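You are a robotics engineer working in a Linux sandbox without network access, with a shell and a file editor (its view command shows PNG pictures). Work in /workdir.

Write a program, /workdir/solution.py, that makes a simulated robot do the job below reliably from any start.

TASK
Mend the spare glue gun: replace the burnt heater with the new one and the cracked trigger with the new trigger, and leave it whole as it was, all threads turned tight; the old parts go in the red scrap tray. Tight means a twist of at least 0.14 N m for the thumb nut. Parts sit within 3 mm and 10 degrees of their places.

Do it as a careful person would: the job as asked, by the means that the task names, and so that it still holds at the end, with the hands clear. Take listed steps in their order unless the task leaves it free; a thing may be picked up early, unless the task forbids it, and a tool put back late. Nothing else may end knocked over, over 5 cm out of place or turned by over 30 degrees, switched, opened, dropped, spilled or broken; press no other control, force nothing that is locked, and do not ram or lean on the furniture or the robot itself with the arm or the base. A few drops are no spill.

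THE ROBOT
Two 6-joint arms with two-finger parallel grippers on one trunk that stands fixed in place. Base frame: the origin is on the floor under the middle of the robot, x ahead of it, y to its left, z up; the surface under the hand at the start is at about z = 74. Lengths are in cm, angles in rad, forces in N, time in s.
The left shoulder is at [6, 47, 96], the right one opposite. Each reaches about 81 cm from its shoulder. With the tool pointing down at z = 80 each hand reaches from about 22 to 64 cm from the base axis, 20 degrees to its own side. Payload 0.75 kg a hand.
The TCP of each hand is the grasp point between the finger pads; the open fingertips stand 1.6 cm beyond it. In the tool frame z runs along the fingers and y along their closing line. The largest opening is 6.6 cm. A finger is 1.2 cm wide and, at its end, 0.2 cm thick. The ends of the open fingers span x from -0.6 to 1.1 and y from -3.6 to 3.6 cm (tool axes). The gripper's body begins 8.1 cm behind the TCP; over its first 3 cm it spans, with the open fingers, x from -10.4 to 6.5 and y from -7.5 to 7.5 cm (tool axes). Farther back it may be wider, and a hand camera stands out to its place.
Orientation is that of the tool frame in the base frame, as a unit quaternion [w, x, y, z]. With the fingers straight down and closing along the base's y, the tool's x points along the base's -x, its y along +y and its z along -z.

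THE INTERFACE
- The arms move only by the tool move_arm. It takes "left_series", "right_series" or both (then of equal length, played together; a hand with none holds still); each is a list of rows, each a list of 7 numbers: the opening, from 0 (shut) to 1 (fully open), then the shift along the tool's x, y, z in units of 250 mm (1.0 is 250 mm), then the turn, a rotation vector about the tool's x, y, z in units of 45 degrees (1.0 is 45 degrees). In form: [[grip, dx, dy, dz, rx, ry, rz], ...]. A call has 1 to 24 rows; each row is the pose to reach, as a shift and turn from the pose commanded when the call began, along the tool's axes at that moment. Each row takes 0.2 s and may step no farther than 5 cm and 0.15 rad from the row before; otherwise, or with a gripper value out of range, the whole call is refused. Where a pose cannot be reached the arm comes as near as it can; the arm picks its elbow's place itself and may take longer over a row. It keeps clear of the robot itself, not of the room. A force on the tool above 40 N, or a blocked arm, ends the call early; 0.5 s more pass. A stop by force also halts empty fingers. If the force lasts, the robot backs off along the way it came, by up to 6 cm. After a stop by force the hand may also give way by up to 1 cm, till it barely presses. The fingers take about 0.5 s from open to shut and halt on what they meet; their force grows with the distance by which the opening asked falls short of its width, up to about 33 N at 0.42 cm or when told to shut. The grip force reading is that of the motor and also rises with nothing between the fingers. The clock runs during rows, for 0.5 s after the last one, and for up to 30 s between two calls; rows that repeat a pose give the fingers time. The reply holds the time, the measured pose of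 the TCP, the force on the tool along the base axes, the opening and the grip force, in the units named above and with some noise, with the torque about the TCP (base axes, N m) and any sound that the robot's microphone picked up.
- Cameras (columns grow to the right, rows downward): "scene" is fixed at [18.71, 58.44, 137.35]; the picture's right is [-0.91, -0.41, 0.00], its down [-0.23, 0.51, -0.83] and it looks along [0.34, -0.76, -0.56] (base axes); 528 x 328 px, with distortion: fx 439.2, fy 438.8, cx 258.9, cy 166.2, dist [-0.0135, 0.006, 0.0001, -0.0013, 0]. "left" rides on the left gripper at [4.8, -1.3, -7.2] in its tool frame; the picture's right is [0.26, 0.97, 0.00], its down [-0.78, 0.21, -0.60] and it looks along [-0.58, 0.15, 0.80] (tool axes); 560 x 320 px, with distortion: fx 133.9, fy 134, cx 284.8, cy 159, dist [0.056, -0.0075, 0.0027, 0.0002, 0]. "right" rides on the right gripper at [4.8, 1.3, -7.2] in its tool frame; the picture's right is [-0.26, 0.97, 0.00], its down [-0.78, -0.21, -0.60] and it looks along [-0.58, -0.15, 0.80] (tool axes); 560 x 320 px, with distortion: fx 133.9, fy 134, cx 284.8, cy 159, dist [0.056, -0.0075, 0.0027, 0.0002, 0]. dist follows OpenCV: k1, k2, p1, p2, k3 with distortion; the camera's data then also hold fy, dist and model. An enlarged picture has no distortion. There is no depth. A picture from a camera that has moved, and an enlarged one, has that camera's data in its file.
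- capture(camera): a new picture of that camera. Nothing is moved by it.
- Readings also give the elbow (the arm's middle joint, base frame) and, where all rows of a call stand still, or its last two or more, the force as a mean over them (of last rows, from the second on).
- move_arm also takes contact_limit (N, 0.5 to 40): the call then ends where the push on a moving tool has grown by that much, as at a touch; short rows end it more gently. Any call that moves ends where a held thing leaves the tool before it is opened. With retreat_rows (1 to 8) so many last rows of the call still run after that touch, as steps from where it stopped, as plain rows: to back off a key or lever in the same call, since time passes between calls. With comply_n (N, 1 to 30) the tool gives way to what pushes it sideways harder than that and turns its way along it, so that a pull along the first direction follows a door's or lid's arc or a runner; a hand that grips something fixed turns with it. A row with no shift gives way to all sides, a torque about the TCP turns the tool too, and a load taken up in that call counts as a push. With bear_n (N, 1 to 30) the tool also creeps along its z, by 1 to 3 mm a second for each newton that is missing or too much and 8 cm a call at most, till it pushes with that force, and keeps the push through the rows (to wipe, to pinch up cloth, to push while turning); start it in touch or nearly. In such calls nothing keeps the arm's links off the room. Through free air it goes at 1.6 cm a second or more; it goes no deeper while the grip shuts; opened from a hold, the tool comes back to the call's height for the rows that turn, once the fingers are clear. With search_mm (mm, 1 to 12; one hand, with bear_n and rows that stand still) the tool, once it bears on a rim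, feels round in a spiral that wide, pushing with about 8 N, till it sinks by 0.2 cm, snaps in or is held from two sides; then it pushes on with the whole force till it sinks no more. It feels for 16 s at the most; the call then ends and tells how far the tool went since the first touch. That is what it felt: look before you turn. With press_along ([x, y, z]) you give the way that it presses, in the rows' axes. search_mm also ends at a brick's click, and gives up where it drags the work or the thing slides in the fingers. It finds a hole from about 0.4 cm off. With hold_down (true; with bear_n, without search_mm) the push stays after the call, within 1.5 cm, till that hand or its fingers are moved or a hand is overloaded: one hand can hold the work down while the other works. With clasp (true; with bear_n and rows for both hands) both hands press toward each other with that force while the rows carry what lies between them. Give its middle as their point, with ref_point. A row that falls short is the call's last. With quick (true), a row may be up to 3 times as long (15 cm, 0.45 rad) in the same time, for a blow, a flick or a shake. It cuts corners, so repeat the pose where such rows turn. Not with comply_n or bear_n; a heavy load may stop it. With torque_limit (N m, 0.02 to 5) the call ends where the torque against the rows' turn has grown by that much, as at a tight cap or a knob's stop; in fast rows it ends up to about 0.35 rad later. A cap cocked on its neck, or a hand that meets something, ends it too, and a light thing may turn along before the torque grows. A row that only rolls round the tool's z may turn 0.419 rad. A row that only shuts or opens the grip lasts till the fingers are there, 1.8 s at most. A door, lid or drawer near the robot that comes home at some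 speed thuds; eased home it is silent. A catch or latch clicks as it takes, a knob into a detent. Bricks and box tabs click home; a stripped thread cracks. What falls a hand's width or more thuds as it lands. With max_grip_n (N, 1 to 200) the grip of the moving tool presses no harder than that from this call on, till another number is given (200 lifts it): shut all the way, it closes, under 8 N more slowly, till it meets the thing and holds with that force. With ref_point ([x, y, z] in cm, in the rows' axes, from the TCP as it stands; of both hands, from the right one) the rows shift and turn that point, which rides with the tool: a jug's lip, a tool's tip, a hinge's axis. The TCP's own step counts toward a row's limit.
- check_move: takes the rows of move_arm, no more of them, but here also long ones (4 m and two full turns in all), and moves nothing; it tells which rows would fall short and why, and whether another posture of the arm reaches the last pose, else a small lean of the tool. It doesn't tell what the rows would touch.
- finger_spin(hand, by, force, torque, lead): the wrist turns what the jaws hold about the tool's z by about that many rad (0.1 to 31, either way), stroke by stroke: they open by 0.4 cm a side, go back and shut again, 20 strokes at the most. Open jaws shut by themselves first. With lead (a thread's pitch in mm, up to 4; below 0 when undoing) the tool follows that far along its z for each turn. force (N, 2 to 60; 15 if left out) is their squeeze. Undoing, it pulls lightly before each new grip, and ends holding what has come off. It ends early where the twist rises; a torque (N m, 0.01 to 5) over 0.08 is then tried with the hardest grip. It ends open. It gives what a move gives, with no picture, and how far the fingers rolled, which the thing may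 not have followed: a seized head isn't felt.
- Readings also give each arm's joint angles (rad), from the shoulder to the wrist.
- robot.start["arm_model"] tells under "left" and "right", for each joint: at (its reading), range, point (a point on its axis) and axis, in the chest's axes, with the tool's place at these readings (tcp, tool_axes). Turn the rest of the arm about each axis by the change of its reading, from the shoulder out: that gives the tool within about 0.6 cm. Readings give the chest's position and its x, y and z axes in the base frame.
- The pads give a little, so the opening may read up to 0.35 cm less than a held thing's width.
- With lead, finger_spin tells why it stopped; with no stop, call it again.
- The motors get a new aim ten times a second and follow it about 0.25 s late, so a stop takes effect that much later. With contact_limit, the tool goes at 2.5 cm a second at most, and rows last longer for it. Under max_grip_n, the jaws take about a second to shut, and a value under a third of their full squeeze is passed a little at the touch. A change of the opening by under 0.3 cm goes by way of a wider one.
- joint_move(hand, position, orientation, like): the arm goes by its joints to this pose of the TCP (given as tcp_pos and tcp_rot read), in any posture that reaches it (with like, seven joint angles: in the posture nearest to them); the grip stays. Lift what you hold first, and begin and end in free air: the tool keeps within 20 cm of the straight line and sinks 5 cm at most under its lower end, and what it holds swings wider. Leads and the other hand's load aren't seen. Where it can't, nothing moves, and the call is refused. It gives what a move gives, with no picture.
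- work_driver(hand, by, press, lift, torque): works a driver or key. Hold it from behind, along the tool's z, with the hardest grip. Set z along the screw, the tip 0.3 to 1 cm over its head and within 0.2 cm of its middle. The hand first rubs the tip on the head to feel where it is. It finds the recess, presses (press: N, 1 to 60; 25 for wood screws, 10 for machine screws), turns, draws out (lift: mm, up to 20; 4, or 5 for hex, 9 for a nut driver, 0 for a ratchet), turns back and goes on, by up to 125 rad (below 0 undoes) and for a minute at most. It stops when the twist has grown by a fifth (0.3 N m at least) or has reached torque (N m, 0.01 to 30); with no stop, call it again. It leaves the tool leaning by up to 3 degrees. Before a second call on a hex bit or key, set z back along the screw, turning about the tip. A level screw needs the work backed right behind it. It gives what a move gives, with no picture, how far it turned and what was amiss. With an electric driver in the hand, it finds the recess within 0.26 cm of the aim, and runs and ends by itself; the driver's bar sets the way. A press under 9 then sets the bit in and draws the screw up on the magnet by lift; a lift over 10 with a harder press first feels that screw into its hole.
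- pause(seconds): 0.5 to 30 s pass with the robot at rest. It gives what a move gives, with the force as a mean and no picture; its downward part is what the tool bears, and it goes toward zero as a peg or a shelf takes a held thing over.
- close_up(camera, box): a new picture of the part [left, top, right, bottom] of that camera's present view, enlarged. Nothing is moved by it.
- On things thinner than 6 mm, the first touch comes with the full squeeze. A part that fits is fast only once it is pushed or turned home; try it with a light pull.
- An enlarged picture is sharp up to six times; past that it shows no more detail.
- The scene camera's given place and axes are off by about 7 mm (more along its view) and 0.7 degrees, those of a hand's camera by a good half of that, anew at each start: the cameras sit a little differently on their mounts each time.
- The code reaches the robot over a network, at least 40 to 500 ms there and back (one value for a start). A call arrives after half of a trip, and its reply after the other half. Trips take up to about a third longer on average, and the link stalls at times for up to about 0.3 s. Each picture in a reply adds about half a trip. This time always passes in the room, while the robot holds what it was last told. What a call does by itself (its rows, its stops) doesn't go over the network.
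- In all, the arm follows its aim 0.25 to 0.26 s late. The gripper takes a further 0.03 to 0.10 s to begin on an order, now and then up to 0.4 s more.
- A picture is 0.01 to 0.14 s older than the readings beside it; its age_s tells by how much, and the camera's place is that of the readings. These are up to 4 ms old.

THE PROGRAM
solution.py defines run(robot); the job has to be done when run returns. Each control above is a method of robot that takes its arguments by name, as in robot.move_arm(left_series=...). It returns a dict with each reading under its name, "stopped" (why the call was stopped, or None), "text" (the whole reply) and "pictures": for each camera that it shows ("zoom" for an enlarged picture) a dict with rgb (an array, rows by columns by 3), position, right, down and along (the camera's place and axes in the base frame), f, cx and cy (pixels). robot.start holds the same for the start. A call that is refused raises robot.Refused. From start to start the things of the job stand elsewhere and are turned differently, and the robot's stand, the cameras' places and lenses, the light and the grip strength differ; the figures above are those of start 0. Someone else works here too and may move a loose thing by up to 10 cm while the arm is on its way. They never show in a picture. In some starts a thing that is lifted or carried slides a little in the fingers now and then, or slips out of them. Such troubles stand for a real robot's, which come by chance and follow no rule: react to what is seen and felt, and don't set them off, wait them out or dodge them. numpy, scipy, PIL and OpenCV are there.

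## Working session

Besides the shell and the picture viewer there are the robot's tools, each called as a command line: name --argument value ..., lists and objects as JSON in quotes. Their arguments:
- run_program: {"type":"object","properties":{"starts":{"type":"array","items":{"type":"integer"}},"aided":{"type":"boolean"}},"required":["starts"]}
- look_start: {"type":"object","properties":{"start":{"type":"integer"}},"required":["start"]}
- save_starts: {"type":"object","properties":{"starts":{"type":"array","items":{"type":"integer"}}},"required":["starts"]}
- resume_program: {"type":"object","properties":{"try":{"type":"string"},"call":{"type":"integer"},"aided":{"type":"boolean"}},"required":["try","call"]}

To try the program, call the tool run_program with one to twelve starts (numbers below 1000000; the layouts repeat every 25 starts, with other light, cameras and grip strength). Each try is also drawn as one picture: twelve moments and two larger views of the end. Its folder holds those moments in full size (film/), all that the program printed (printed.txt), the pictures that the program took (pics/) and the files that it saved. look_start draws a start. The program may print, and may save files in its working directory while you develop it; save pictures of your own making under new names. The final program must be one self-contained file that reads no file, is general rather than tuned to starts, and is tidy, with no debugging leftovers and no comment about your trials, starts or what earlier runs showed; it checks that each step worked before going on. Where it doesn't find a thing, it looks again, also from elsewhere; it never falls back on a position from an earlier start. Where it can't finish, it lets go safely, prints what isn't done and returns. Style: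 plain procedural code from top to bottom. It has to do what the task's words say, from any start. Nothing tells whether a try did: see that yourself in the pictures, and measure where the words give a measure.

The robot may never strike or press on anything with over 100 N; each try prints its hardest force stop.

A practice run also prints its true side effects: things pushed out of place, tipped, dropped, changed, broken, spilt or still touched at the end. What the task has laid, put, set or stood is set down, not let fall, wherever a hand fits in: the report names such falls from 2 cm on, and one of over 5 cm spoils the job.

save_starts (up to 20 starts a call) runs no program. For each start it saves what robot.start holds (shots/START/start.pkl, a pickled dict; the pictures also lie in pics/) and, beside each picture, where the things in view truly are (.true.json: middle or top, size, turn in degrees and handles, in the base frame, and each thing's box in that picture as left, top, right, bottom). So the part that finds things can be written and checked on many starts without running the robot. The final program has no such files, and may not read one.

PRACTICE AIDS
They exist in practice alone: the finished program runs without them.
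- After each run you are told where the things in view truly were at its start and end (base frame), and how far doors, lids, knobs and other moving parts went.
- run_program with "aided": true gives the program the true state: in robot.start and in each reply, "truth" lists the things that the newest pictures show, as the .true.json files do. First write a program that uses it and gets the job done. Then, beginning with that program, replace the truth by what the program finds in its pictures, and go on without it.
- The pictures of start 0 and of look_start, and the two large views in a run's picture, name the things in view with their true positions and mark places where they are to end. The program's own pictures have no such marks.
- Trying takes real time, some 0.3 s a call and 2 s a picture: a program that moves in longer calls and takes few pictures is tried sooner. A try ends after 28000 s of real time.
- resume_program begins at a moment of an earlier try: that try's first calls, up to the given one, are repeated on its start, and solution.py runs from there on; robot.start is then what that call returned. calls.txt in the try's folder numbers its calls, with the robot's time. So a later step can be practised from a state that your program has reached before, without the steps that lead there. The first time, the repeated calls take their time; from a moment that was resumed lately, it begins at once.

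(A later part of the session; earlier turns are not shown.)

```bash
cd /workdir && sed -n 1,520p solution.py
```

```text
"""Mends the glue gun: nuts, cover and link off, old heater and trigger into the scrap tray, new ones in, and all back together.

The things are found by fitting their shapes to the hand cameras' pictures; every step is checked by a picture or by the readings."""
import cv2
import numpy as np
from scipy.optimize import least_squares
from scipy.spatial import cKDTree
from scipy.spatial.transform import Rotation

# ---------------------------------------------------------------- poses (4 x 4 matrices, cm)

inv = np.linalg.inv
norm = np.linalg.norm


def pose(p=(0, 0, 0), R=np.eye(3)):
    M = np.eye(4)
    M[:3, :3], M[:3, 3] = R, p
    return M


def rot(v):
    return cv2.Rodrigues(np.asarray(v, float))[0]


def rotvec(R):
    return Rotation.from_matrix(R[:3, :3]).as_rotvec()


def flat(x=0.0, y=0.0, z=0.0, yaw=0.0):
    """A level pose; yaw is in degrees."""
    return pose((x, y, z), rot([0, 0, np.radians(yaw)]))


def yaw_of(M):
    return np.degrees(np.arctan2(M[1, 0] - M[0, 1], M[0, 0] + M[1, 1]))


def tilt_of(M):
    return np.degrees(np.arccos(np.clip(M[2, 2], -1, 1)))


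def wrap(degrees):
    return (degrees + 180) % 360 - 180


def apply(M, points):
    return np.asarray(points, float) @ M[:3, :3].T + M[:3, 3]


def unit(v):
    return v / np.maximum(norm(v, axis=-1, keepdims=True), 1e-12)


def heading(degrees):
    return np.array([np.cos(np.radians(degrees)), np.sin(np.radians(degrees)), 0])


def raised(M, height):
    return pose((0, 0, height)) @ M


def about(point, R):
    """The turn R about a point."""
    point = np.asarray(point, float)
    return pose(point - R @ point, R)


# ---------------------------------------------------------------- shapes made of edges and faces

def ring(r, x=0.0, y=0.0, n=24):
    a = np.arange(n) * 2 * np.pi / n
    return np.c_[x + r * np.cos(a), y + r * np.sin(a)]


def arc(r, x, y, first, last, n):
    a = np.radians(np.linspace(first, last, n))
    return np.c_[x + r * np.cos(a), y + r * np.sin(a)]


def rect(x0, x1, y0, y1):
    return np.array([[x0, y0], [x1, y0], [x1, y1], [x0, y1]], float)


def level(outline, z):
    return np.c_[np.asarray(outline, float), np.full(len(outline), float(z))]


def cross2(a, b):
    return a[..., 0] * b[..., 1] - a[..., 1] * b[..., 0]


def triangles_of(outline):
    """Index triples that tile an anticlockwise outline."""
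    left, out = list(range(len(outline))), []
    while len(left) > 3:
        for k in range(len(left)):
            ear = [left[k - 1], left[k], left[(k + 1) % len(left)]]
            t, rest = outline[ear], outline[[i for i in left if i not in ear]]
            inside = np.all([cross2(t[(j + 1) % 3] - t[j], rest - t[j]) > 1e-9 for j in range(3)], 0)
            if cross2(t[1] - t[0], t[2] - t[1]) >= 0 and not inside.any():
                break
        out.append(ear)
        left.pop(k)
    return out + [left]


def loft(*levels, skip=()):
    """A solid through anticlockwise outlines, lowest first. The outlines in skip give no edges.

    An edge row holds both ends, the normals of its two faces and whether it is sharp;
    an edge that is not sharp shows only where it lies on the silhouette."""
    P = np.array(levels, float)
    Q = np.roll(P, -1, 1)
    n = P.shape[1]
    side = unit(np.cross(Q[1:] - P[:-1], P[1:] - Q[:-1]))
    faces = np.concatenate([np.tile([0, 0, -1.0], (1, n, 1)), side, np.tile([0, 0, 1.0], (1, n, 1))])
    keep = [k for k in range(len(P)) if k not in skip]
    rims = np.concatenate([P, Q, faces[:-1], faces[1:]], 2)[keep].reshape(-1, 12)
    ribs = np.concatenate([P[:-1], P[1:], np.roll(side, 1, 1), side], 2).reshape(-1, 12)
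    edges = np.vstack([rims, ribs])
    edges = np.c_[edges, (edges[:, 6:9] * edges[:, 9:12]).sum(1) < 0.8]
    tris = [np.stack([P[:-1], Q[:-1], Q[1:]], 2).reshape(-1, 3, 3), np.stack([P[:-1], Q[1:], P[1:]], 2).reshape(-1, 3, 3),
            P[-1][triangles_of(P[-1, :, :2])], P[0][triangles_of(P[0, :, :2])][:, ::-1]]
    return {"edges": edges, "tris": np.vstack(tris)}


def prism(outline, z0, z1, skip=()):
    return loft(level(outline, z0), level(outline, z1), skip=skip)


def lathe(profile, x=0.0, y=0.0, n=24, skip=()):
    return loft(*[level(ring(r, x, y, n), z) for r, z in profile], skip=skip)


def wall(line, thickness, height):
    """A wall to the left of an open line."""
    n = unit(np.diff(line, axis=0))[:, ::-1] * [-1, 1]
    a, b = np.vstack([n[:1], n]), np.vstack([n, n[-1:]])
    inner = line + thickness * (a + b) / (1 + (a * b).sum(1, keepdims=True))
    return prism(np.vstack([line, inner[::-1]]), 0, height, skip=(0,))


def mark(outline, z):
    """A closed line on a level face."""
    P = level(outline, z)
    return {"edges": np.c_[P, np.roll(P, -1, 0), np.tile([0, 0, 1, 0, 0, 1, 1], (len(P), 1))], "tris": np.zeros((0, 3, 3))}


def moved(shape, M):
    e, R = shape["edges"], M[:3, :3]
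    edges = np.c_[apply(M, e[:, :3]), apply(M, e[:, 3:6]), e[:, 6:9] @ R.T, e[:, 9:12] @ R.T, e[:, 12]]
    tris = apply(M, shape["tris"])
    return {"edges": edges, "tris": tris if np.linalg.det(R) > 0 else tris[:, ::-1]}


def join(*shapes):
    return {key: np.vstack([s[key] for s in shapes]) for key in ("edges", "tris")}


def bulk(shape):
    """A shape that only hides others."""
    return {"edges": shape["edges"][:0], "tris": shape["tris"]}


def dots_on(shape, spacing):
    """Points all over a shape's faces."""
    points = []
    for a, b, c in shape["tris"]:
        n = int(max(norm(b - a), norm(c - a), norm(c - b)) / spacing) + 1
        u, v = np.array([(i, j) for i in range(n + 1) for j in range(n + 1 - i)]).T[:, :, None] / n
        points.append(a + u * (b - a) + v * (c - a))
    points = np.vstack(points)
    points = points[np.argsort(-points[:, 2], kind="stable")]
    return points[np.unique(np.round(points / spacing), axis=0, return_index=True)[1]]


# ---------------------------------------------------------------- fitting shapes to pictures

def pixels(pic, points):
    """Where points, given in the camera's axes, lie in a picture."""
    depth = np.maximum(points[..., 2], 0.05)
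    x, y = points[..., 0] / depth, points[..., 1] / depth
    if "dist" in pic:
        k1, k2, p1, p2, k3 = pic["dist"]
        r = np.minimum(x * x + y * y, 6.0)
        s = 1 + k1 * r + k2 * r * r + k3 * r ** 3
        x, y = x * s + 2 * p1 * x * y + p2 * (r + 2 * x * x), y * s + p1 * (r + 2 * y * y) + 2 * p2 * x * y
    return np.stack([pic["f"] * x + pic["cx"], pic.get("fy", pic["f"]) * y + pic["cy"]], -1)


def in_picture(pic, uv, margin=3):
    h, w = pic["rgb"].shape[:2]
    return (uv[..., 0] > margin) & (uv[..., 0] < w - 1 - margin) & (uv[..., 1] > margin) & (uv[..., 1] < h - 1 - margin)


def sample(image, uv):
    uv = uv.astype(np.float32)
    return cv2.remap(image, uv[..., 0], uv[..., 1], cv2.INTER_LINEAR, borderMode=cv2.BORDER_REPLICATE)


def tones(pic):
    """The picture as lightness, red against green, and yellow against blue."""
    if "tones" not in pic:
        rgb = cv2.GaussianBlur(pic["rgb"].astype(np.float32), (0, 0), 0.7)
        r, g, b = np.moveaxis(np.sqrt(rgb / 255 + 0.02), 2, 0)
        pic["tones"] = np.dstack([(r + g + b) / 3, 1.5 * (r - g), 0.5 * (r + g) - b])
    return pic["tones"]


def slopes(pic, stride):
    """How the tones change to the right and downward over so many pixels."""
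    if ("slopes", stride) not in pic:
        smooth = cv2.GaussianBlur(tones(pic), (0, 0), 0.45 * stride)
        pic["slopes", stride] = [cv2.Sobel(smooth, cv2.CV_32F, *d) * (0.3 * stride) for d in ((1, 0), (0, 1))]
    return pic["slopes", stride]


def hidden(points, tris, slack=0.04):
    """Which points (camera's axes) lie behind one of the triangles."""
    a, b, c = tris[:, 0], tris[:, 1], tris[:, 2]
    normal = unit(np.cross(b - a, c - a))
    offset = (normal * a).sum(1)
    front = offset < -1e-6
    a, b, c, normal, offset = a[front], b[front], c[front], normal[front], offset[front]
    rays = points.astype(np.float32)
    covered = rays @ normal.T.astype(np.float32) < (offset - slack).astype(np.float32)
    for p, q in ((a, b), (b, c), (c, a)):
        covered &= rays @ unit(np.cross(q, p)).T.astype(np.float32) >= 0
    return covered.any(1)


def edge_samples(pic, shape, M, blockers=(), spacing=5.0):
    """The visible edge points of a shape at pose M (camera's axes), as edge numbers and shares of their lengths."""
    e = moved(shape, M)["edges"]
    middle = (e[:, :3] + e[:, 3:6]) / 2
    f1, f2 = -(e[:, 6:9] * unit(middle)).sum(1), -(e[:, 9:12] * unit(middle)).sum(1)
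    shows = np.where(e[:, 12] > 0, np.maximum(f1, f2) > 0.02, f1 * f2 < 0) & (np.minimum(e[:, 2], e[:, 5]) > 0.5)
    length = np.minimum(norm(pixels(pic, e[:, :3]) - pixels(pic, e[:, 3:6]), axis=1), 1500) * shows
    count = np.diff(np.r_[0, np.round(np.cumsum(length) / spacing)]).astype(int)
    index = np.repeat(np.arange(len(e)), count)
    share = (np.arange(len(index)) - np.repeat(np.cumsum(count) - count, count) + 0.5) / count[index]
    points = e[index, :3] + share[:, None] * (e[index, 3:6] - e[index, :3])
    seen = in_picture(pic, pixels(pic, points))
    index, share, points = index[seen], share[seen], points[seen]
    outward = unit(e[index, 6:9] + e[index, 9:12])
    seen = ~hidden(points + 0.015 * outward, np.vstack([apply(M, shape["tris"]), *blockers]))
    return index[seen], share[seen]


def edge_points(shape, index, share):
    e = shape["edges"][index]
    return e[:, :3] + share[:, None] * (e[:, 3:6] - e[:, :3]), unit(e[:, 3:6] - e[:, :3])


def edge_normals(pic, M, points, along):
    uv = pixels(pic, apply(M, points))
    tangent = unit(pixels(pic, apply(M, points + 0.01 * along)) - uv)
    return uv, tangent[:, ::-1] * [-1, 1]


def edge_strength(pic, uv, normal, reach):
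    """How sharply the picture changes across each edge point, at half-pixel steps to either side."""
    steps = np.arange(-2 * reach - 4, 2 * reach + 5) / 2
    line = uv[:, None] + steps[None, :, None] * normal[:, None]
    tangent = normal[:, None, ::-1] * [1, -1]
    profile = sum(sample(tones(pic), line + k * tangent) for k in (-2, -1, 0, 1, 2)) / 5
    slope = profile[:, 4:] - profile[:, :-4]
    return norm(slope, axis=2) * in_picture(pic, line[:, 2:-2], 1), steps[2:-2]


def edge_peaks(pic, uv, normal, reach, most=4):
    """The places and weights of the strongest picture edges across each edge point."""
    strength, steps = edge_strength(pic, uv, normal, reach)
    before, here, after = strength[:, :-2], strength[:, 1:-1], strength[:, 2:]
    peak = np.where((here > before) & (here >= after) & (before > 0) & (after > 0), here, 0)
    place = steps[1:-1] + 0.25 * (before - after) / np.minimum(before - 2 * here + after, -1e-9)
    best = np.argsort(-peak, 1)[:, :most]
    peak, place = np.take_along_axis(peak, best, 1), np.take_along_axis(place, best, 1)
    weight = np.clip((peak - 0.008) / 0.04, 0, 1)
    return np.where(weight > 0, place, 99.0), weight


def nearest_peak(place, weight, shift, width):
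    """For edge points that have shifted: the miss to the likeliest peak, and its robust weight."""
    miss = place - shift[:, None]
    vote = weight * np.exp(-0.5 * (miss / width) ** 2)
    best = vote.argmax(1)
    rows = np.arange(len(best))
    return miss[rows, best], vote[rows, best]


def nudged(M, x):
    return M @ pose(x[:3], rot(x[3:]))


def slid(pic, M, points, along, span, turn):
    """The level shift and turn of the frame M (camera's axes) that lays the edge points best on picture edges, and how well."""
    centre = points.mean(0)
    scale = pic["f"] / max(apply(M, centre)[2], 1.0)
    stride = max(round(span * scale / 9), 2)
    gx, gy = slopes(pic, stride)
    step = stride / scale
    grid = np.arange(-int(span / step), int(span / step) + 1) * step
    shifts = np.array([(x, y) for x in grid for y in grid])
    size = np.percentile(norm(points - centre, axis=1), 90)
    count = int(min(np.radians(turn) * size / step, 12))
    best = (np.eye(4), -1)
    for angle in np.arange(-count, count + 1) * np.radians(turn) / max(count, 1):
        turned = about(centre, rot([0, 0, angle]))
        uv, normal = edge_normals(pic, M, apply(turned, points), along @ turned[:3, :3].T)
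        dx, dy = [(pixels(pic, apply(M @ pose(d) @ turned, points)) - uv) * 10 for d in ((0.1, 0, 0), (0, 0.1, 0))]
        at = uv + shifts[:, :1, None] * dx + shifts[:, 1:, None] * dy
        normal = normal.astype(np.float32)
        across = norm(sample(gx, at) * normal[:, :1] + sample(gy, at) * normal[:, 1:], axis=2)
        score = (across / (across + 0.08) * in_picture(pic, at)).mean(1) * (1 - 0.08 * (shifts ** 2).sum(1) / span ** 2)
        if score.max() > best[1]:
            best = (pose((*shifts[score.argmax()], 0)) @ turned, score.max())
    return best


def rough_fit(pic, shape, M, span, turn, blockers, most=250):
    """The best pose within a level shift of span (cm) and turn (degrees) of M, and how well it suits."""
    V = inv(pic["pose"])
    points, along = edge_points(shape, *edge_samples(pic, shape, V @ M, blockers))
    if len(points) < 12:
        return M, 0.0
    every = len(points) // most + 1
    shift, score = slid(pic, V, apply(M, points[::every]), along[::every] @ M[:3, :3].T, span, turn)
    return shift @ M, score


def blockers_in(pic, others):
    return [pic["fingers"]] + [apply(inv(pic["pose"]) @ M, shape["tris"]) for shape, M in others]


def fit(pics, shape, guess, spread, span=0.0, turn=0.0, others=(), reach=9):
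    """The pose of a shape that suits the pictures best, and how well (0 to 1).

    spread: how far the guess may be off along and about its own axes (cm, degrees).
    span, turn: the range of a first level search. others: (shape, pose) pairs that may hide it."""
    sigma = np.r_[spread[:3], np.radians(spread[3:])]
    views, blockers = [inv(pic["pose"]) for pic in pics], [blockers_in(pic, others) for pic in pics]
    if span:
        guess = rough_fit(pics[0], shape, guess, span, turn, blockers[0])[0]
    M = guess
    for stage, (reach, width) in enumerate(((reach, 0.4 * reach), (5, 2.0), (3, 1.2), (3, 0.9))):
        if stage in (0, 2):
            seen = [edge_points(shape, *edge_samples(pic, shape, V @ M, b, 4.0)) for pic, V, b in zip(pics, views, blockers)]
            if sum(len(points) for points, _ in seen) < 12:
                return guess, 0.0
        rows = []
        for pic, V, (points, along) in zip(pics, views, seen):
            if len(points):
                uv, normal = edge_normals(pic, V @ M, points, along)
                rates = [((pixels(pic, apply(V @ nudged(M, d), points)) - uv) * normal).sum(1) for d in np.eye(6) * 1e-5]
                rows.append((np.array(rates).T * 1e5, *edge_peaks(pic, uv, normal, reach)))
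        J, place, weight = [np.vstack(column) for column in zip(*rows)]
        back = inv(M) @ guess
        back, x = np.r_[back[:3, 3], rotvec(back)], np.zeros(6)
        for k in range(8):
            miss, vote = nearest_peak(place, weight, J @ x, width * (1.6 if k < 3 else 1))
            trust = vote / (4 * width ** 2)
            x += np.linalg.solve(J.T @ (J * trust[:, None]) + np.diag(sigma ** -2), J.T @ (trust * miss) + (back - x) / sigma ** 2)
        M = nudged(M, x)
    return M, float(vote.mean())


# ---------------------------------------------------------------- the things' shapes (cm)
# The gun's own axes: x toward its rear, y toward its top, z up from the board.

TIP = 1.6
PAD = 0.34
FINGER = loft(level([(-2.16, 0.55), (1.93, 0.55), (1.98, 2.51), (-2.16, 2.51)], -4.0), level(rect(-0.155, 0.835, 0, 0.18), TIP), skip=(0,))
FINGER_BULK = join(loft(level([(-2.26, 0.48), (2.02, 0.48), (2.07, 2.6), (-2.26, 2.6)], -4.0), level(rect(-0.21, 0.89, -0.05, 0.24), TIP + 0.05)),
                   moved(lathe([(0.85, 0.5), (0.85, 2.6)], 2.44, 4.75, n=12), pose(R=rot([-np.pi / 2, 0, 0]))))

OUTLINE = np.array([(-7.99, 4.06), (-5.96, 2.85), (-1.92, 2.85), (-0.94, 1.13), (2.1, 1.12), (3.64, -6.47), (4.46, -7.17), (7.44, -6.77),
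                    (7.96, -5.85), (6.1, 2.8), (6.85, 2.85), (7.25, 3.55), (7.25, 6.3), (6.44, 7.08), (-5.96, 7.05), (-7.99, 5.83)])
STUDS = np.array([(0.75, 6.15), (5.45, -4.45)])
STUD = lathe([(0.25, 1.3), (0.25, 3.65), (0.17, 3.8)], n=16, skip=(0, 1))
BODY = join(prism(OUTLINE, 0, 0.3, skip=(1,)), wall(OUTLINE[:4], 0.31, 1.3), wall(np.vstack([(1.72, 1.13), OUTLINE[4:]]), 0.31, 1.3),
            *[join(lathe([(0.5, 0.3), (0.5, 1.3)], *stud, n=16, skip=(0,)), moved(STUD, pose((*stud, 0)))) for stud in STUDS])
COVER = join(prism(OUTLINE, 0, 1.6, skip=(0,)), mark(rect(-5.8, -0.93, 4.04, 5.9), 1.61), *[mark(ring(0.32, *stud), 1.61) for stud in STUDS])
NUT = join(lathe([(0.99, 0.23), (0.978, 1.14)], n=32), mark(ring(0.906, n=32), 1.18), mark(ring(0.285), 1.15),
           bulk(lathe([(0.58, 0.01), (0.58, 0.23)], n=12)), *[moved(mark(ring(r), 0), pose(R=rot([np.pi, 0, 0]))) for r in (0.27, 0.6)])
NUT_OVER = about((0, 0, 0.69), rot([np.pi, 0, 0]))
GUN = join(BODY, moved(COVER, pose((0, 0, 1.3))), *[moved(NUT, pose((*stud, 2.92))) for stud in STUDS])
FEEDER = prism(rect(-1.345, 1.345, -0.9, 0.9), 0, 1.32, skip=(0,))
LINK = join(prism(np.vstack([arc(0.65, 1.6, 0, -125, 125, 17), arc(0.65, -1.6, 0, 55, 305, 17)]), 0, 0.7),
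            mark(ring(0.29, 1.6), 0.7), mark(ring(0.29, -1.6), 0.7))
TRIGGER_PIN = (1.72, 0.29)
TRIGGER = join(prism(np.vstack([arc(0.86, 0, 0, 42, 338, 22), arc(0.45, *TRIGGER_PIN, -80, 100, 9)]), 0, 1.32), mark(ring(0.334), 1.32),
               prism([(0.795, -0.79), (-0.8, -0.8), (-1.29, -5.06), (-0.88, -5.43), (-0.02, -5.13)], 0, 1.23),
               lathe([(0.21, 1.32), (0.21, 1.77), (0.14, 2.0)], *TRIGGER_PIN, n=12, skip=(0, 1)))
HEATER_AXIS = pose((0, 0, 1.01), rot([0, np.pi / 2, 0]))
HEATER = join(prism(rect(-1.88, 1.88, -0.972, 0.972), 0.04, 1.98), moved(lathe([(0.7, 1.88), (0.7, 3.555)], skip=(0,)), HEATER_AXIS),
              moved(lathe([(0.155, -5.83), (0.5, -4.6), (0.5, -1.88)], skip=(1, 2)), HEATER_AXIS))
TRAY_RIM = np.vstack([(6.5, 0.02), arc(1, 5.5, 5.25, 0, 90, 4), arc(1, -5.5, 5.25, 90, 180, 4), arc(1, -5.5, -5.25, 180, 270, 4),
                      arc(1, 5.5, -5.25, 270, 360, 4), (6.5, 0)])
TRAY = join(wall(TRAY_RIM, 0.24, 2.5), bulk(prism(rect(-6, 6, -5.7, 5.7), 0, 0.4)))

# The bench's height and the board's, and the board's middle and half its size in the gun's axes.
BENCH, BOARD = 74.0, 1.2
BOARD_MIDDLE, BOARD_HALF = np.array([-0.8, -2.75, 0]), np.array([37.0, 16.0])

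# Flat room to put things down: its middle and half its size, in the gun's and in the tray's axes.
BOARD_ROOM = (BOARD_MIDDLE, BOARD_HALF - 1.5)
TRAY_ROOM = ((0, 0, 0.4), (5.4, 5.1))

# How well a shape has to fit a picture, as a rule and where its edges are faint.
SEEN, FAINT = 0.45, 0.33

# A kind of thing. colour and spot: what to look for, and where on it. turns, rolls: those about its z and x that leave it alike.
# grip: where the fingertips' middle goes, with the headings that the tool may take there and the width between the pads.
# spares: other grips, for a thing that lies too close to something. entry: how far it has to be lifted to come clear of its seat.
# in: one that comes to rest less far above its seat than this is surely in.
KINDS = {
    "body": {"shape": BODY, "colour": "green", "spot": (1.7, 2.2, 2.9), "area": 100},
    "feeder": {"shape": FEEDER},
    "tray": {"shape": TRAY, "colour": "red", "spot": (0, 0, 1.5), "area": 160, "turns": (0, 180)},
    "cover": {"shape": COVER, "colour": "green", "spot": (1.7, 2.2, 1.6), "area": 90,
              "grip": (4.4, -0.5, 0.7), "headings": (101.5, -78.5), "width": 4.3, "entry": 2.55},
    "nut": {"shape": NUT, "colour": "brass", "spot": (0, 0, 0.9), "area": 3.5, "turns": range(0, 360, 30),
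            "grip": (0, 0, 0.35), "headings": range(0, 360, 30), "width": 2.0, "entry": 0.45, "in": 0.0, "seen": FAINT,
            "spares": [{"headings": (yaw, yaw + 180)} for yaw in (0, 90, 45, 135)]},
    "link": {"shape": LINK, "colour": "dark", "spot": (0, 0, 0.6), "area": 5, "turns": (0, 180), "rolls": (0, 180),
             "grip": (0, 0, 0.13), "headings": (0, 180), "width": 1.1, "entry": 0.55, "in": 0.2,
             "spares": [{"headings": (90, 270), "width": 4.5}]},
    "heater": {"shape": HEATER, "colour": "red", "spot": (2.7, 0, 1.2), "area": 2.4, "rolls": (0, 90, 180, 270),
               "grip": (-0.1, 0, 1.17), "headings": (0, 180), "width": 2.0, "entry": 1.0, "spares": [{"grip": (-0.1, 0, 1.5)}]},
    "trigger": {"shape": TRIGGER, "colour": "orange", "spot": (0, -1.8, 1.1), "area": 10,
                "grip": (-0.25, -2.3, 0.5), "headings": (-99, 81), "width": 1.42, "entry": 1.5,
                "spares": [{"grip": (1.7, 0.29, 0.6), "headings": (9.5, 189.5), "width": 0.95}]},
}

# Where the parts sit in the gun.
NUT_TIGHT, NUT_FREE = 2.92, 3.42
SEATS = {"cover": flat(z=1.3), "feeder": flat(4.2, 4.95, 0.33), "link": flat(3.2, 3.75, 1.82, 49), "heater": flat(-4.01, 4.96, 0.3),
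         "trigger": flat(0.44, 2.25, 0.35)}


# ---------------------------------------------------------------- arms

JOINTS = [0, 1, 3, 4, 5, 6]
FULL_OPENING = 6.64
DOWN = np.diag([-1.0, 1.0, -1.0])
# Friction: by how much each joint's aim must lead it (rad) to turn it down and up its range, and the least turn worth asking for.
LEAD = np.array([[-0.0027, -0.042, -0.012, -0.003, -0.0055, -0.004], [0.0027, -0.0075, 0.001, 0.003, 0.002, 0.004]])
LEAST_TURN = np.array([0.0005, 0.001, 0.0025, 0.0015, 0.0015, 0.004])
# The upward force that a hand reads when it has come down on something.
TOUCH = 4.5
# How far ahead and how high the robot's own front beam stands, and the points of a hand that stand out most.
BEAM = (17.3, 82.5)
BULGES = [(x, side * y, z) for x, y, z in ((-11.5, 3.5, -8.1), (7.2, 3.5, -6.8), (1.0, 7.2, -4.0)) for side in (1, -1)]


class Trouble(Exception):
    """A step that could not be done."""


class Setback(Exception):
    """A try that went wrong and may be repeated."""


def square(axes):
    u, _, v = np.linalg.svd(np.array(axes, float).T)
    return u @ v


def new_hand(robot, name):
    """All that is known of one hand. Its joints and its pose are the readings, corrected by what the pictures show."""
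    model, chest = robot.start["arm_model"][name], pose(robot.start["chest position"], square(robot.start["chest axes"]))
    hand = {"robot": robot, "name": name, "side": 1 if name == "left" else -1, "drift": np.zeros(6), "grip": 1.0, "sent grip": 1.0,
            "zero": np.array(model["at"])[JOINTS], "range": np.array(model["range"])[JOINTS],
            "axes": unit(np.array(model["axis"])[JOINTS]) @ chest[:3, :3].T, "points": apply(chest, np.array(model["point"])[JOINTS]),
            "home": chest @ pose(model["tcp"], square(model["tool_axes"])), "way": np.zeros(6),
            "offsets": np.zeros(6), "base": np.eye(4), "trued": False, "resting": False, "holds": None}
    note(hand, robot.start)
    hand["aim"] = hand["read"]
    hand["lens"] = robot.start["pictures"][name]
    hand["mount"] = inv(hand["read"]) @ pose(hand["lens"]["position"], square([hand["lens"][axis] for axis in ("right", "down", "along")]))
    return hand


def locate(hand, read):
    q = inverse(hand, hand["base"] @ read, hand["angles"])
    hand["read"], hand["joints"] = read, (hand["angles"] if q is None else q) + hand["offsets"]
    hand["at"] = forward(hand, hand["joints"])[0]


def note(hand, reply):
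    name = hand["name"]
    w, x, y, z = reply[name + "_tcp_rot"]
    hand["angles"] = np.array(reply[name + "_joint angles"])[JOINTS]
    hand["opening"], hand["push"] = reply[name + "_opening"], reply[name + "_contact_force"][2]
    locate(hand, pose(reply[name + "_tcp_pos"], Rotation.from_quat([x, y, z, w]).as_matrix()))
    if reply["stopped"]:
        hand["aim"] = hand["read"]
    thing = hand["holds"]
    if thing:
        thing["pose"] = hand["at"] @ thing["held"]
        if hand["opening"] < 0.55 * thing["width"] or "left the tool" in (reply["stopped"] or ""):
            hand["holds"], thing["lost"] = None, True
            raise Setback("the %s slipped out of the fingers" % thing["name"])
    return reply


def forward(hand, q):
    """The tool's pose at these joint angles, and its rates of change with them."""
    M, lines = hand["base"], []
    for axis, point, turn in zip(hand["axes"], hand["points"], q - hand["zero"]):
        lines.append((M[:3, :3] @ axis, M[:3, :3] @ point + M[:3, 3]))
        M = M @ about(point, rot(axis * turn))
    M = M @ hand["home"]
    axes, points = np.array(lines).transpose(1, 0, 2)
    return M, np.c_[np.cross(axes, M[:3, 3] - points), axes].T


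def ways(turns, share=1.0):
```

run_program --starts '[280,281,282,283,284]'

```text
start 280: the program ran to its end; ended at 1144 s after 742 calls; force stops 0; side effects: none; picture: runs/051_start280/film.png
truly, at the start (base frame, cm): new heater middle [60.0, -25.2, 76.2], turned 92.0 degrees; new trigger middle [48.9, -19.0, 76.2], turned -29.0 degrees; glue gun cover middle [48.2, -5.7, 77.3], turned -90.0 degrees; thumb nut middle [54.4, -6.5, 78.7], turned -90.0 degrees; thumb nut middle [43.8, -11.2, 78.7], turned -90.0 degrees; burnt heater middle [53.2, -0.6, 76.5], turned -90.0 degrees; cracked trigger middle [48.2, -6.6, 76.4], turned -90.0 degrees; red scrap tray top [36.4, -24.0, 75.6], turned 86.0 degrees; red scrap tray middle [36.4, -24.0, 76.4], turned -94.0 degrees; glue gun body middle [48.2, -5.8, 77.1], turned -90.0 degrees; beige project board middle [45.5, -5.0, 75.0], turned -90.0 degrees
truly, at the end (base frame, cm): new heater middle [53.3, -0.6, 76.5], turned -91.0 degrees; new trigger middle [48.2, -6.5, 76.4], turned -93.0 degrees; glue gun cover middle [48.3, -5.7, 77.3], turned -91.0 degrees; thumb nut middle [54.4, -6.6, 78.7], turned -34.0 degrees; thumb nut middle [43.7, -11.1, 78.7], turned 75.0 degrees; burnt heater middle [37.4, -20.3, 76.6], turned -4.0 degrees; cracked trigger middle [37.0, -28.0, 76.6], turned -65.0 degrees; red scrap tray top [36.4, -24.0, 75.6], turned 86.0 degrees; red scrap tray middle [36.4, -24.0, 76.4], turned -94.0 degrees
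The glue gun is mended.

start 281: the program ran to its end; ended at 891 s after 657 calls; force stops 0; side effects: none; picture: runs/051_start281/film.png
truly, at the start (base frame, cm): new heater middle [46.5, -30.7, 76.2], turned -175.0 degrees; new trigger middle [46.5, -19.9, 76.2], turned -72.0 degrees; glue gun cover middle [43.2, -5.7, 77.3], turned -90.0 degrees; thumb nut middle [49.4, -6.5, 78.7], turned -90.0 degrees; thumb nut middle [38.8, -11.2, 78.7], turned -90.0 degrees; burnt heater middle [48.2, -0.6, 76.5], turned -90.0 degrees; cracked trigger middle [43.2, -6.6, 76.4], turned -90.0 degrees; red scrap tray top [33.5, -33.5, 75.6], turned 90.0 degrees; red scrap tray middle [33.5, -33.5, 76.4], turned -90.0 degrees; beige project board middle [40.5, -5.0, 75.0], turned -90.0 degrees; glue gun body middle [43.2, -5.8, 77.1], turned -90.0 degrees
truly, at the end (base frame, cm): new heater middle [48.3, -0.7, 76.5], turned -91.0 degrees; new trigger middle [43.2, -6.6, 76.4], turned -92.0 degrees; glue gun cover middle [43.2, -5.8, 77.3], turned -91.0 degrees; thumb nut middle [49.4, -6.6, 78.7], turned 139.0 degrees; thumb nut middle [38.7, -11.1, 78.7], turned 94.0 degrees; burnt heater middle [34.3, -29.9, 76.6], turned 0.0 degrees; cracked trigger middle [35.7, -36.9, 76.6], turned -90.0 degrees; red scrap tray top [33.5, -33.5, 75.6], turned 90.0 degrees; red scrap tray middle [33.5, -33.5, 76.4], turned -90.0 degrees; glue gun body middle [43.3, -5.7, 77.1], turned -91.0 degrees
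Again: the fingers missed the upper nut
The glue gun is mended.

start 282: the program ran to its end; ended at 1229 s after 766 calls; force stops 0; side effects: none; picture: runs/051_start282/film.png
truly, at the start (base frame, cm): new heater middle [51.9, -22.6, 76.2], turned 51.0 degrees; new trigger middle [36.7, -14.9, 76.2], turned -34.0 degrees; glue gun cover middle [43.3, -0.7, 77.3], turned -90.0 degrees; thumb nut middle [49.4, -1.5, 78.7], turned -90.0 degrees; thumb nut middle [38.8, -6.2, 78.7], turned -90.0 degrees; burnt heater middle [48.2, 4.4, 76.5], turned -90.0 degrees; cracked trigger middle [43.2, -1.6, 76.4], turned -90.0 degrees; red scrap tray top [33.5, -28.5, 75.6], turned 90.0 degrees; red scrap tray middle [33.5, -28.5, 76.4], turned -90.0 degrees; beige project board middle [40.5, 0.0, 75.0], turned -90.0 degrees; glue gun body middle [43.3, -0.7, 77.1], turned -90.0 degrees; glue gun leaflet middle [70.9, 4.5, 87.3], turned -82.0 degrees
truly, at the end (base frame, cm): new heater middle [48.2, 4.3, 76.5], turned -91.0 degrees; new trigger middle [43.1, -1.5, 76.4], turned -93.0 degrees; glue gun cover middle [43.2, -0.7, 77.3], turned -91.0 degrees; thumb nut middle [49.4, -1.6, 78.7], turned 78.0 degrees; thumb nut middle [38.7, -6.1, 78.7], turned 104.0 degrees; burnt heater middle [34.4, -24.9, 76.6], turned 0.0 degrees; cracked trigger middle [35.8, -31.8, 76.6], turned -90.0 degrees; red scrap tray top [33.5, -28.5, 75.6], turned 90.0 degrees; red scrap tray middle [33.5, -28.5, 76.4], turned -90.0 degrees
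The glue gun is mended.

start 283: the program ran to its end; ended at 1069 s after 726 calls; force stops 0; side effects: none; picture: runs/051_start283/film.png
truly, at the start (base frame, cm): new heater middle [37.1, -14.4, 76.2], turned 45.0 degrees; new trigger middle [58.3, -27.9, 75.5], turned -91.0 degrees; glue gun cover middle [43.3, -0.7, 77.3], turned -90.0 degrees; thumb nut middle [49.4, -1.5, 78.7], turned -90.0 degrees; thumb nut middle [38.8, -6.2, 78.7], turned -90.0 degrees; cracked trigger middle [43.2, -1.6, 76.4], turned -90.0 degrees; red scrap tray top [33.5, -28.5, 75.6], turned 90.0 degrees; red scrap tray middle [33.5, -28.5, 76.4], turned -90.0 degrees; beige project board middle [40.5, 0.0, 75.0], turned -90.0 degrees; glue gun body middle [43.3, -0.7, 77.1], turned -90.0 degrees
truly, at the end (base frame, cm): new heater middle [48.3, 4.3, 76.5], turned -91.0 degrees; new trigger middle [43.2, -1.4, 76.4], turned -95.0 degrees; glue gun cover middle [43.2, -0.7, 77.3], turned -91.0 degrees; thumb nut middle [49.4, -1.6, 78.7], turned -63.0 degrees; thumb nut middle [38.7, -6.1, 78.7], turned 96.0 degrees; burnt heater middle [34.2, -25.0, 76.6], turned 0.0 degrees; cracked trigger middle [35.7, -31.9, 76.6], turned -91.0 degrees; red scrap tray top [33.5, -28.5, 75.6], turned 90.0 degrees; red scrap tray middle [33.5, -28.5, 76.4], turned -90.0 degrees
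Again: the new heater doesn't sit right
The glue gun is mended.

start 284: the program ran to its end; ended at 950 s after 677 calls; force stops 0; side effects: none; picture: runs/051_start284/film.png
truly, at the start (base frame, cm): new heater middle [52.5, 3.2, 76.2], turned 115.0 degrees; new trigger middle [45.4, -4.2, 76.2], turned -157.0 degrees; glue gun cover middle [38.2, 8.8, 77.3], turned -45.0 degrees; thumb nut middle [43.1, 12.7, 78.7], turned -45.0 degrees; thumb nut middle [38.9, 1.8, 78.7], turned -45.0 degrees; burnt heater middle [38.0, 16.0, 76.5], turned -45.0 degrees; cracked trigger middle [38.8, 8.2, 76.4], turned -45.0 degrees; red scrap tray top [61.6, -9.8, 75.6], turned 104.0 degrees; beige project board middle [35.7, 7.4, 75.0], turned -45.0 degrees; glue gun body middle [38.2, 8.8, 77.1], turned -45.0 degrees; red scrap tray middle [61.6, -9.8, 76.4], turned -76.0 degrees; glue gun leaflet middle [64.6, 21.1, 87.3], turned -43.0 degrees
truly, at the end (base frame, cm): new heater middle [38.2, 16.0, 76.5], turned -46.0 degrees; new trigger middle [38.8, 8.2, 76.4], turned -45.0 degrees; glue gun cover middle [38.2, 8.9, 77.3], turned -46.0 degrees; thumb nut middle [43.1, 12.6, 78.7], turned 137.0 degrees; thumb nut middle [38.8, 1.8, 78.7], turned 171.0 degrees; burnt heater middle [62.5, -12.5, 76.6], turned -136.0 degrees; cracked trigger middle [59.7, -10.1, 76.6], turned -15.0 degrees; red scrap tray top [61.6, -9.8, 75.6], turned 104.0 degrees; green club t-shirt middle [43.0, 72.8, 77.5]; glue gun leaflet middle [64.6, 21.1, 87.3], turned -43.0 degrees; glue gun body middle [38.2, 8.9, 77.1], turned -46.0 degrees; beige project board middle [35.7, 7.4, 75.0], turned -45.0 degrees
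Again: the cover slipped out of the fingers
The glue gun is mended.
```

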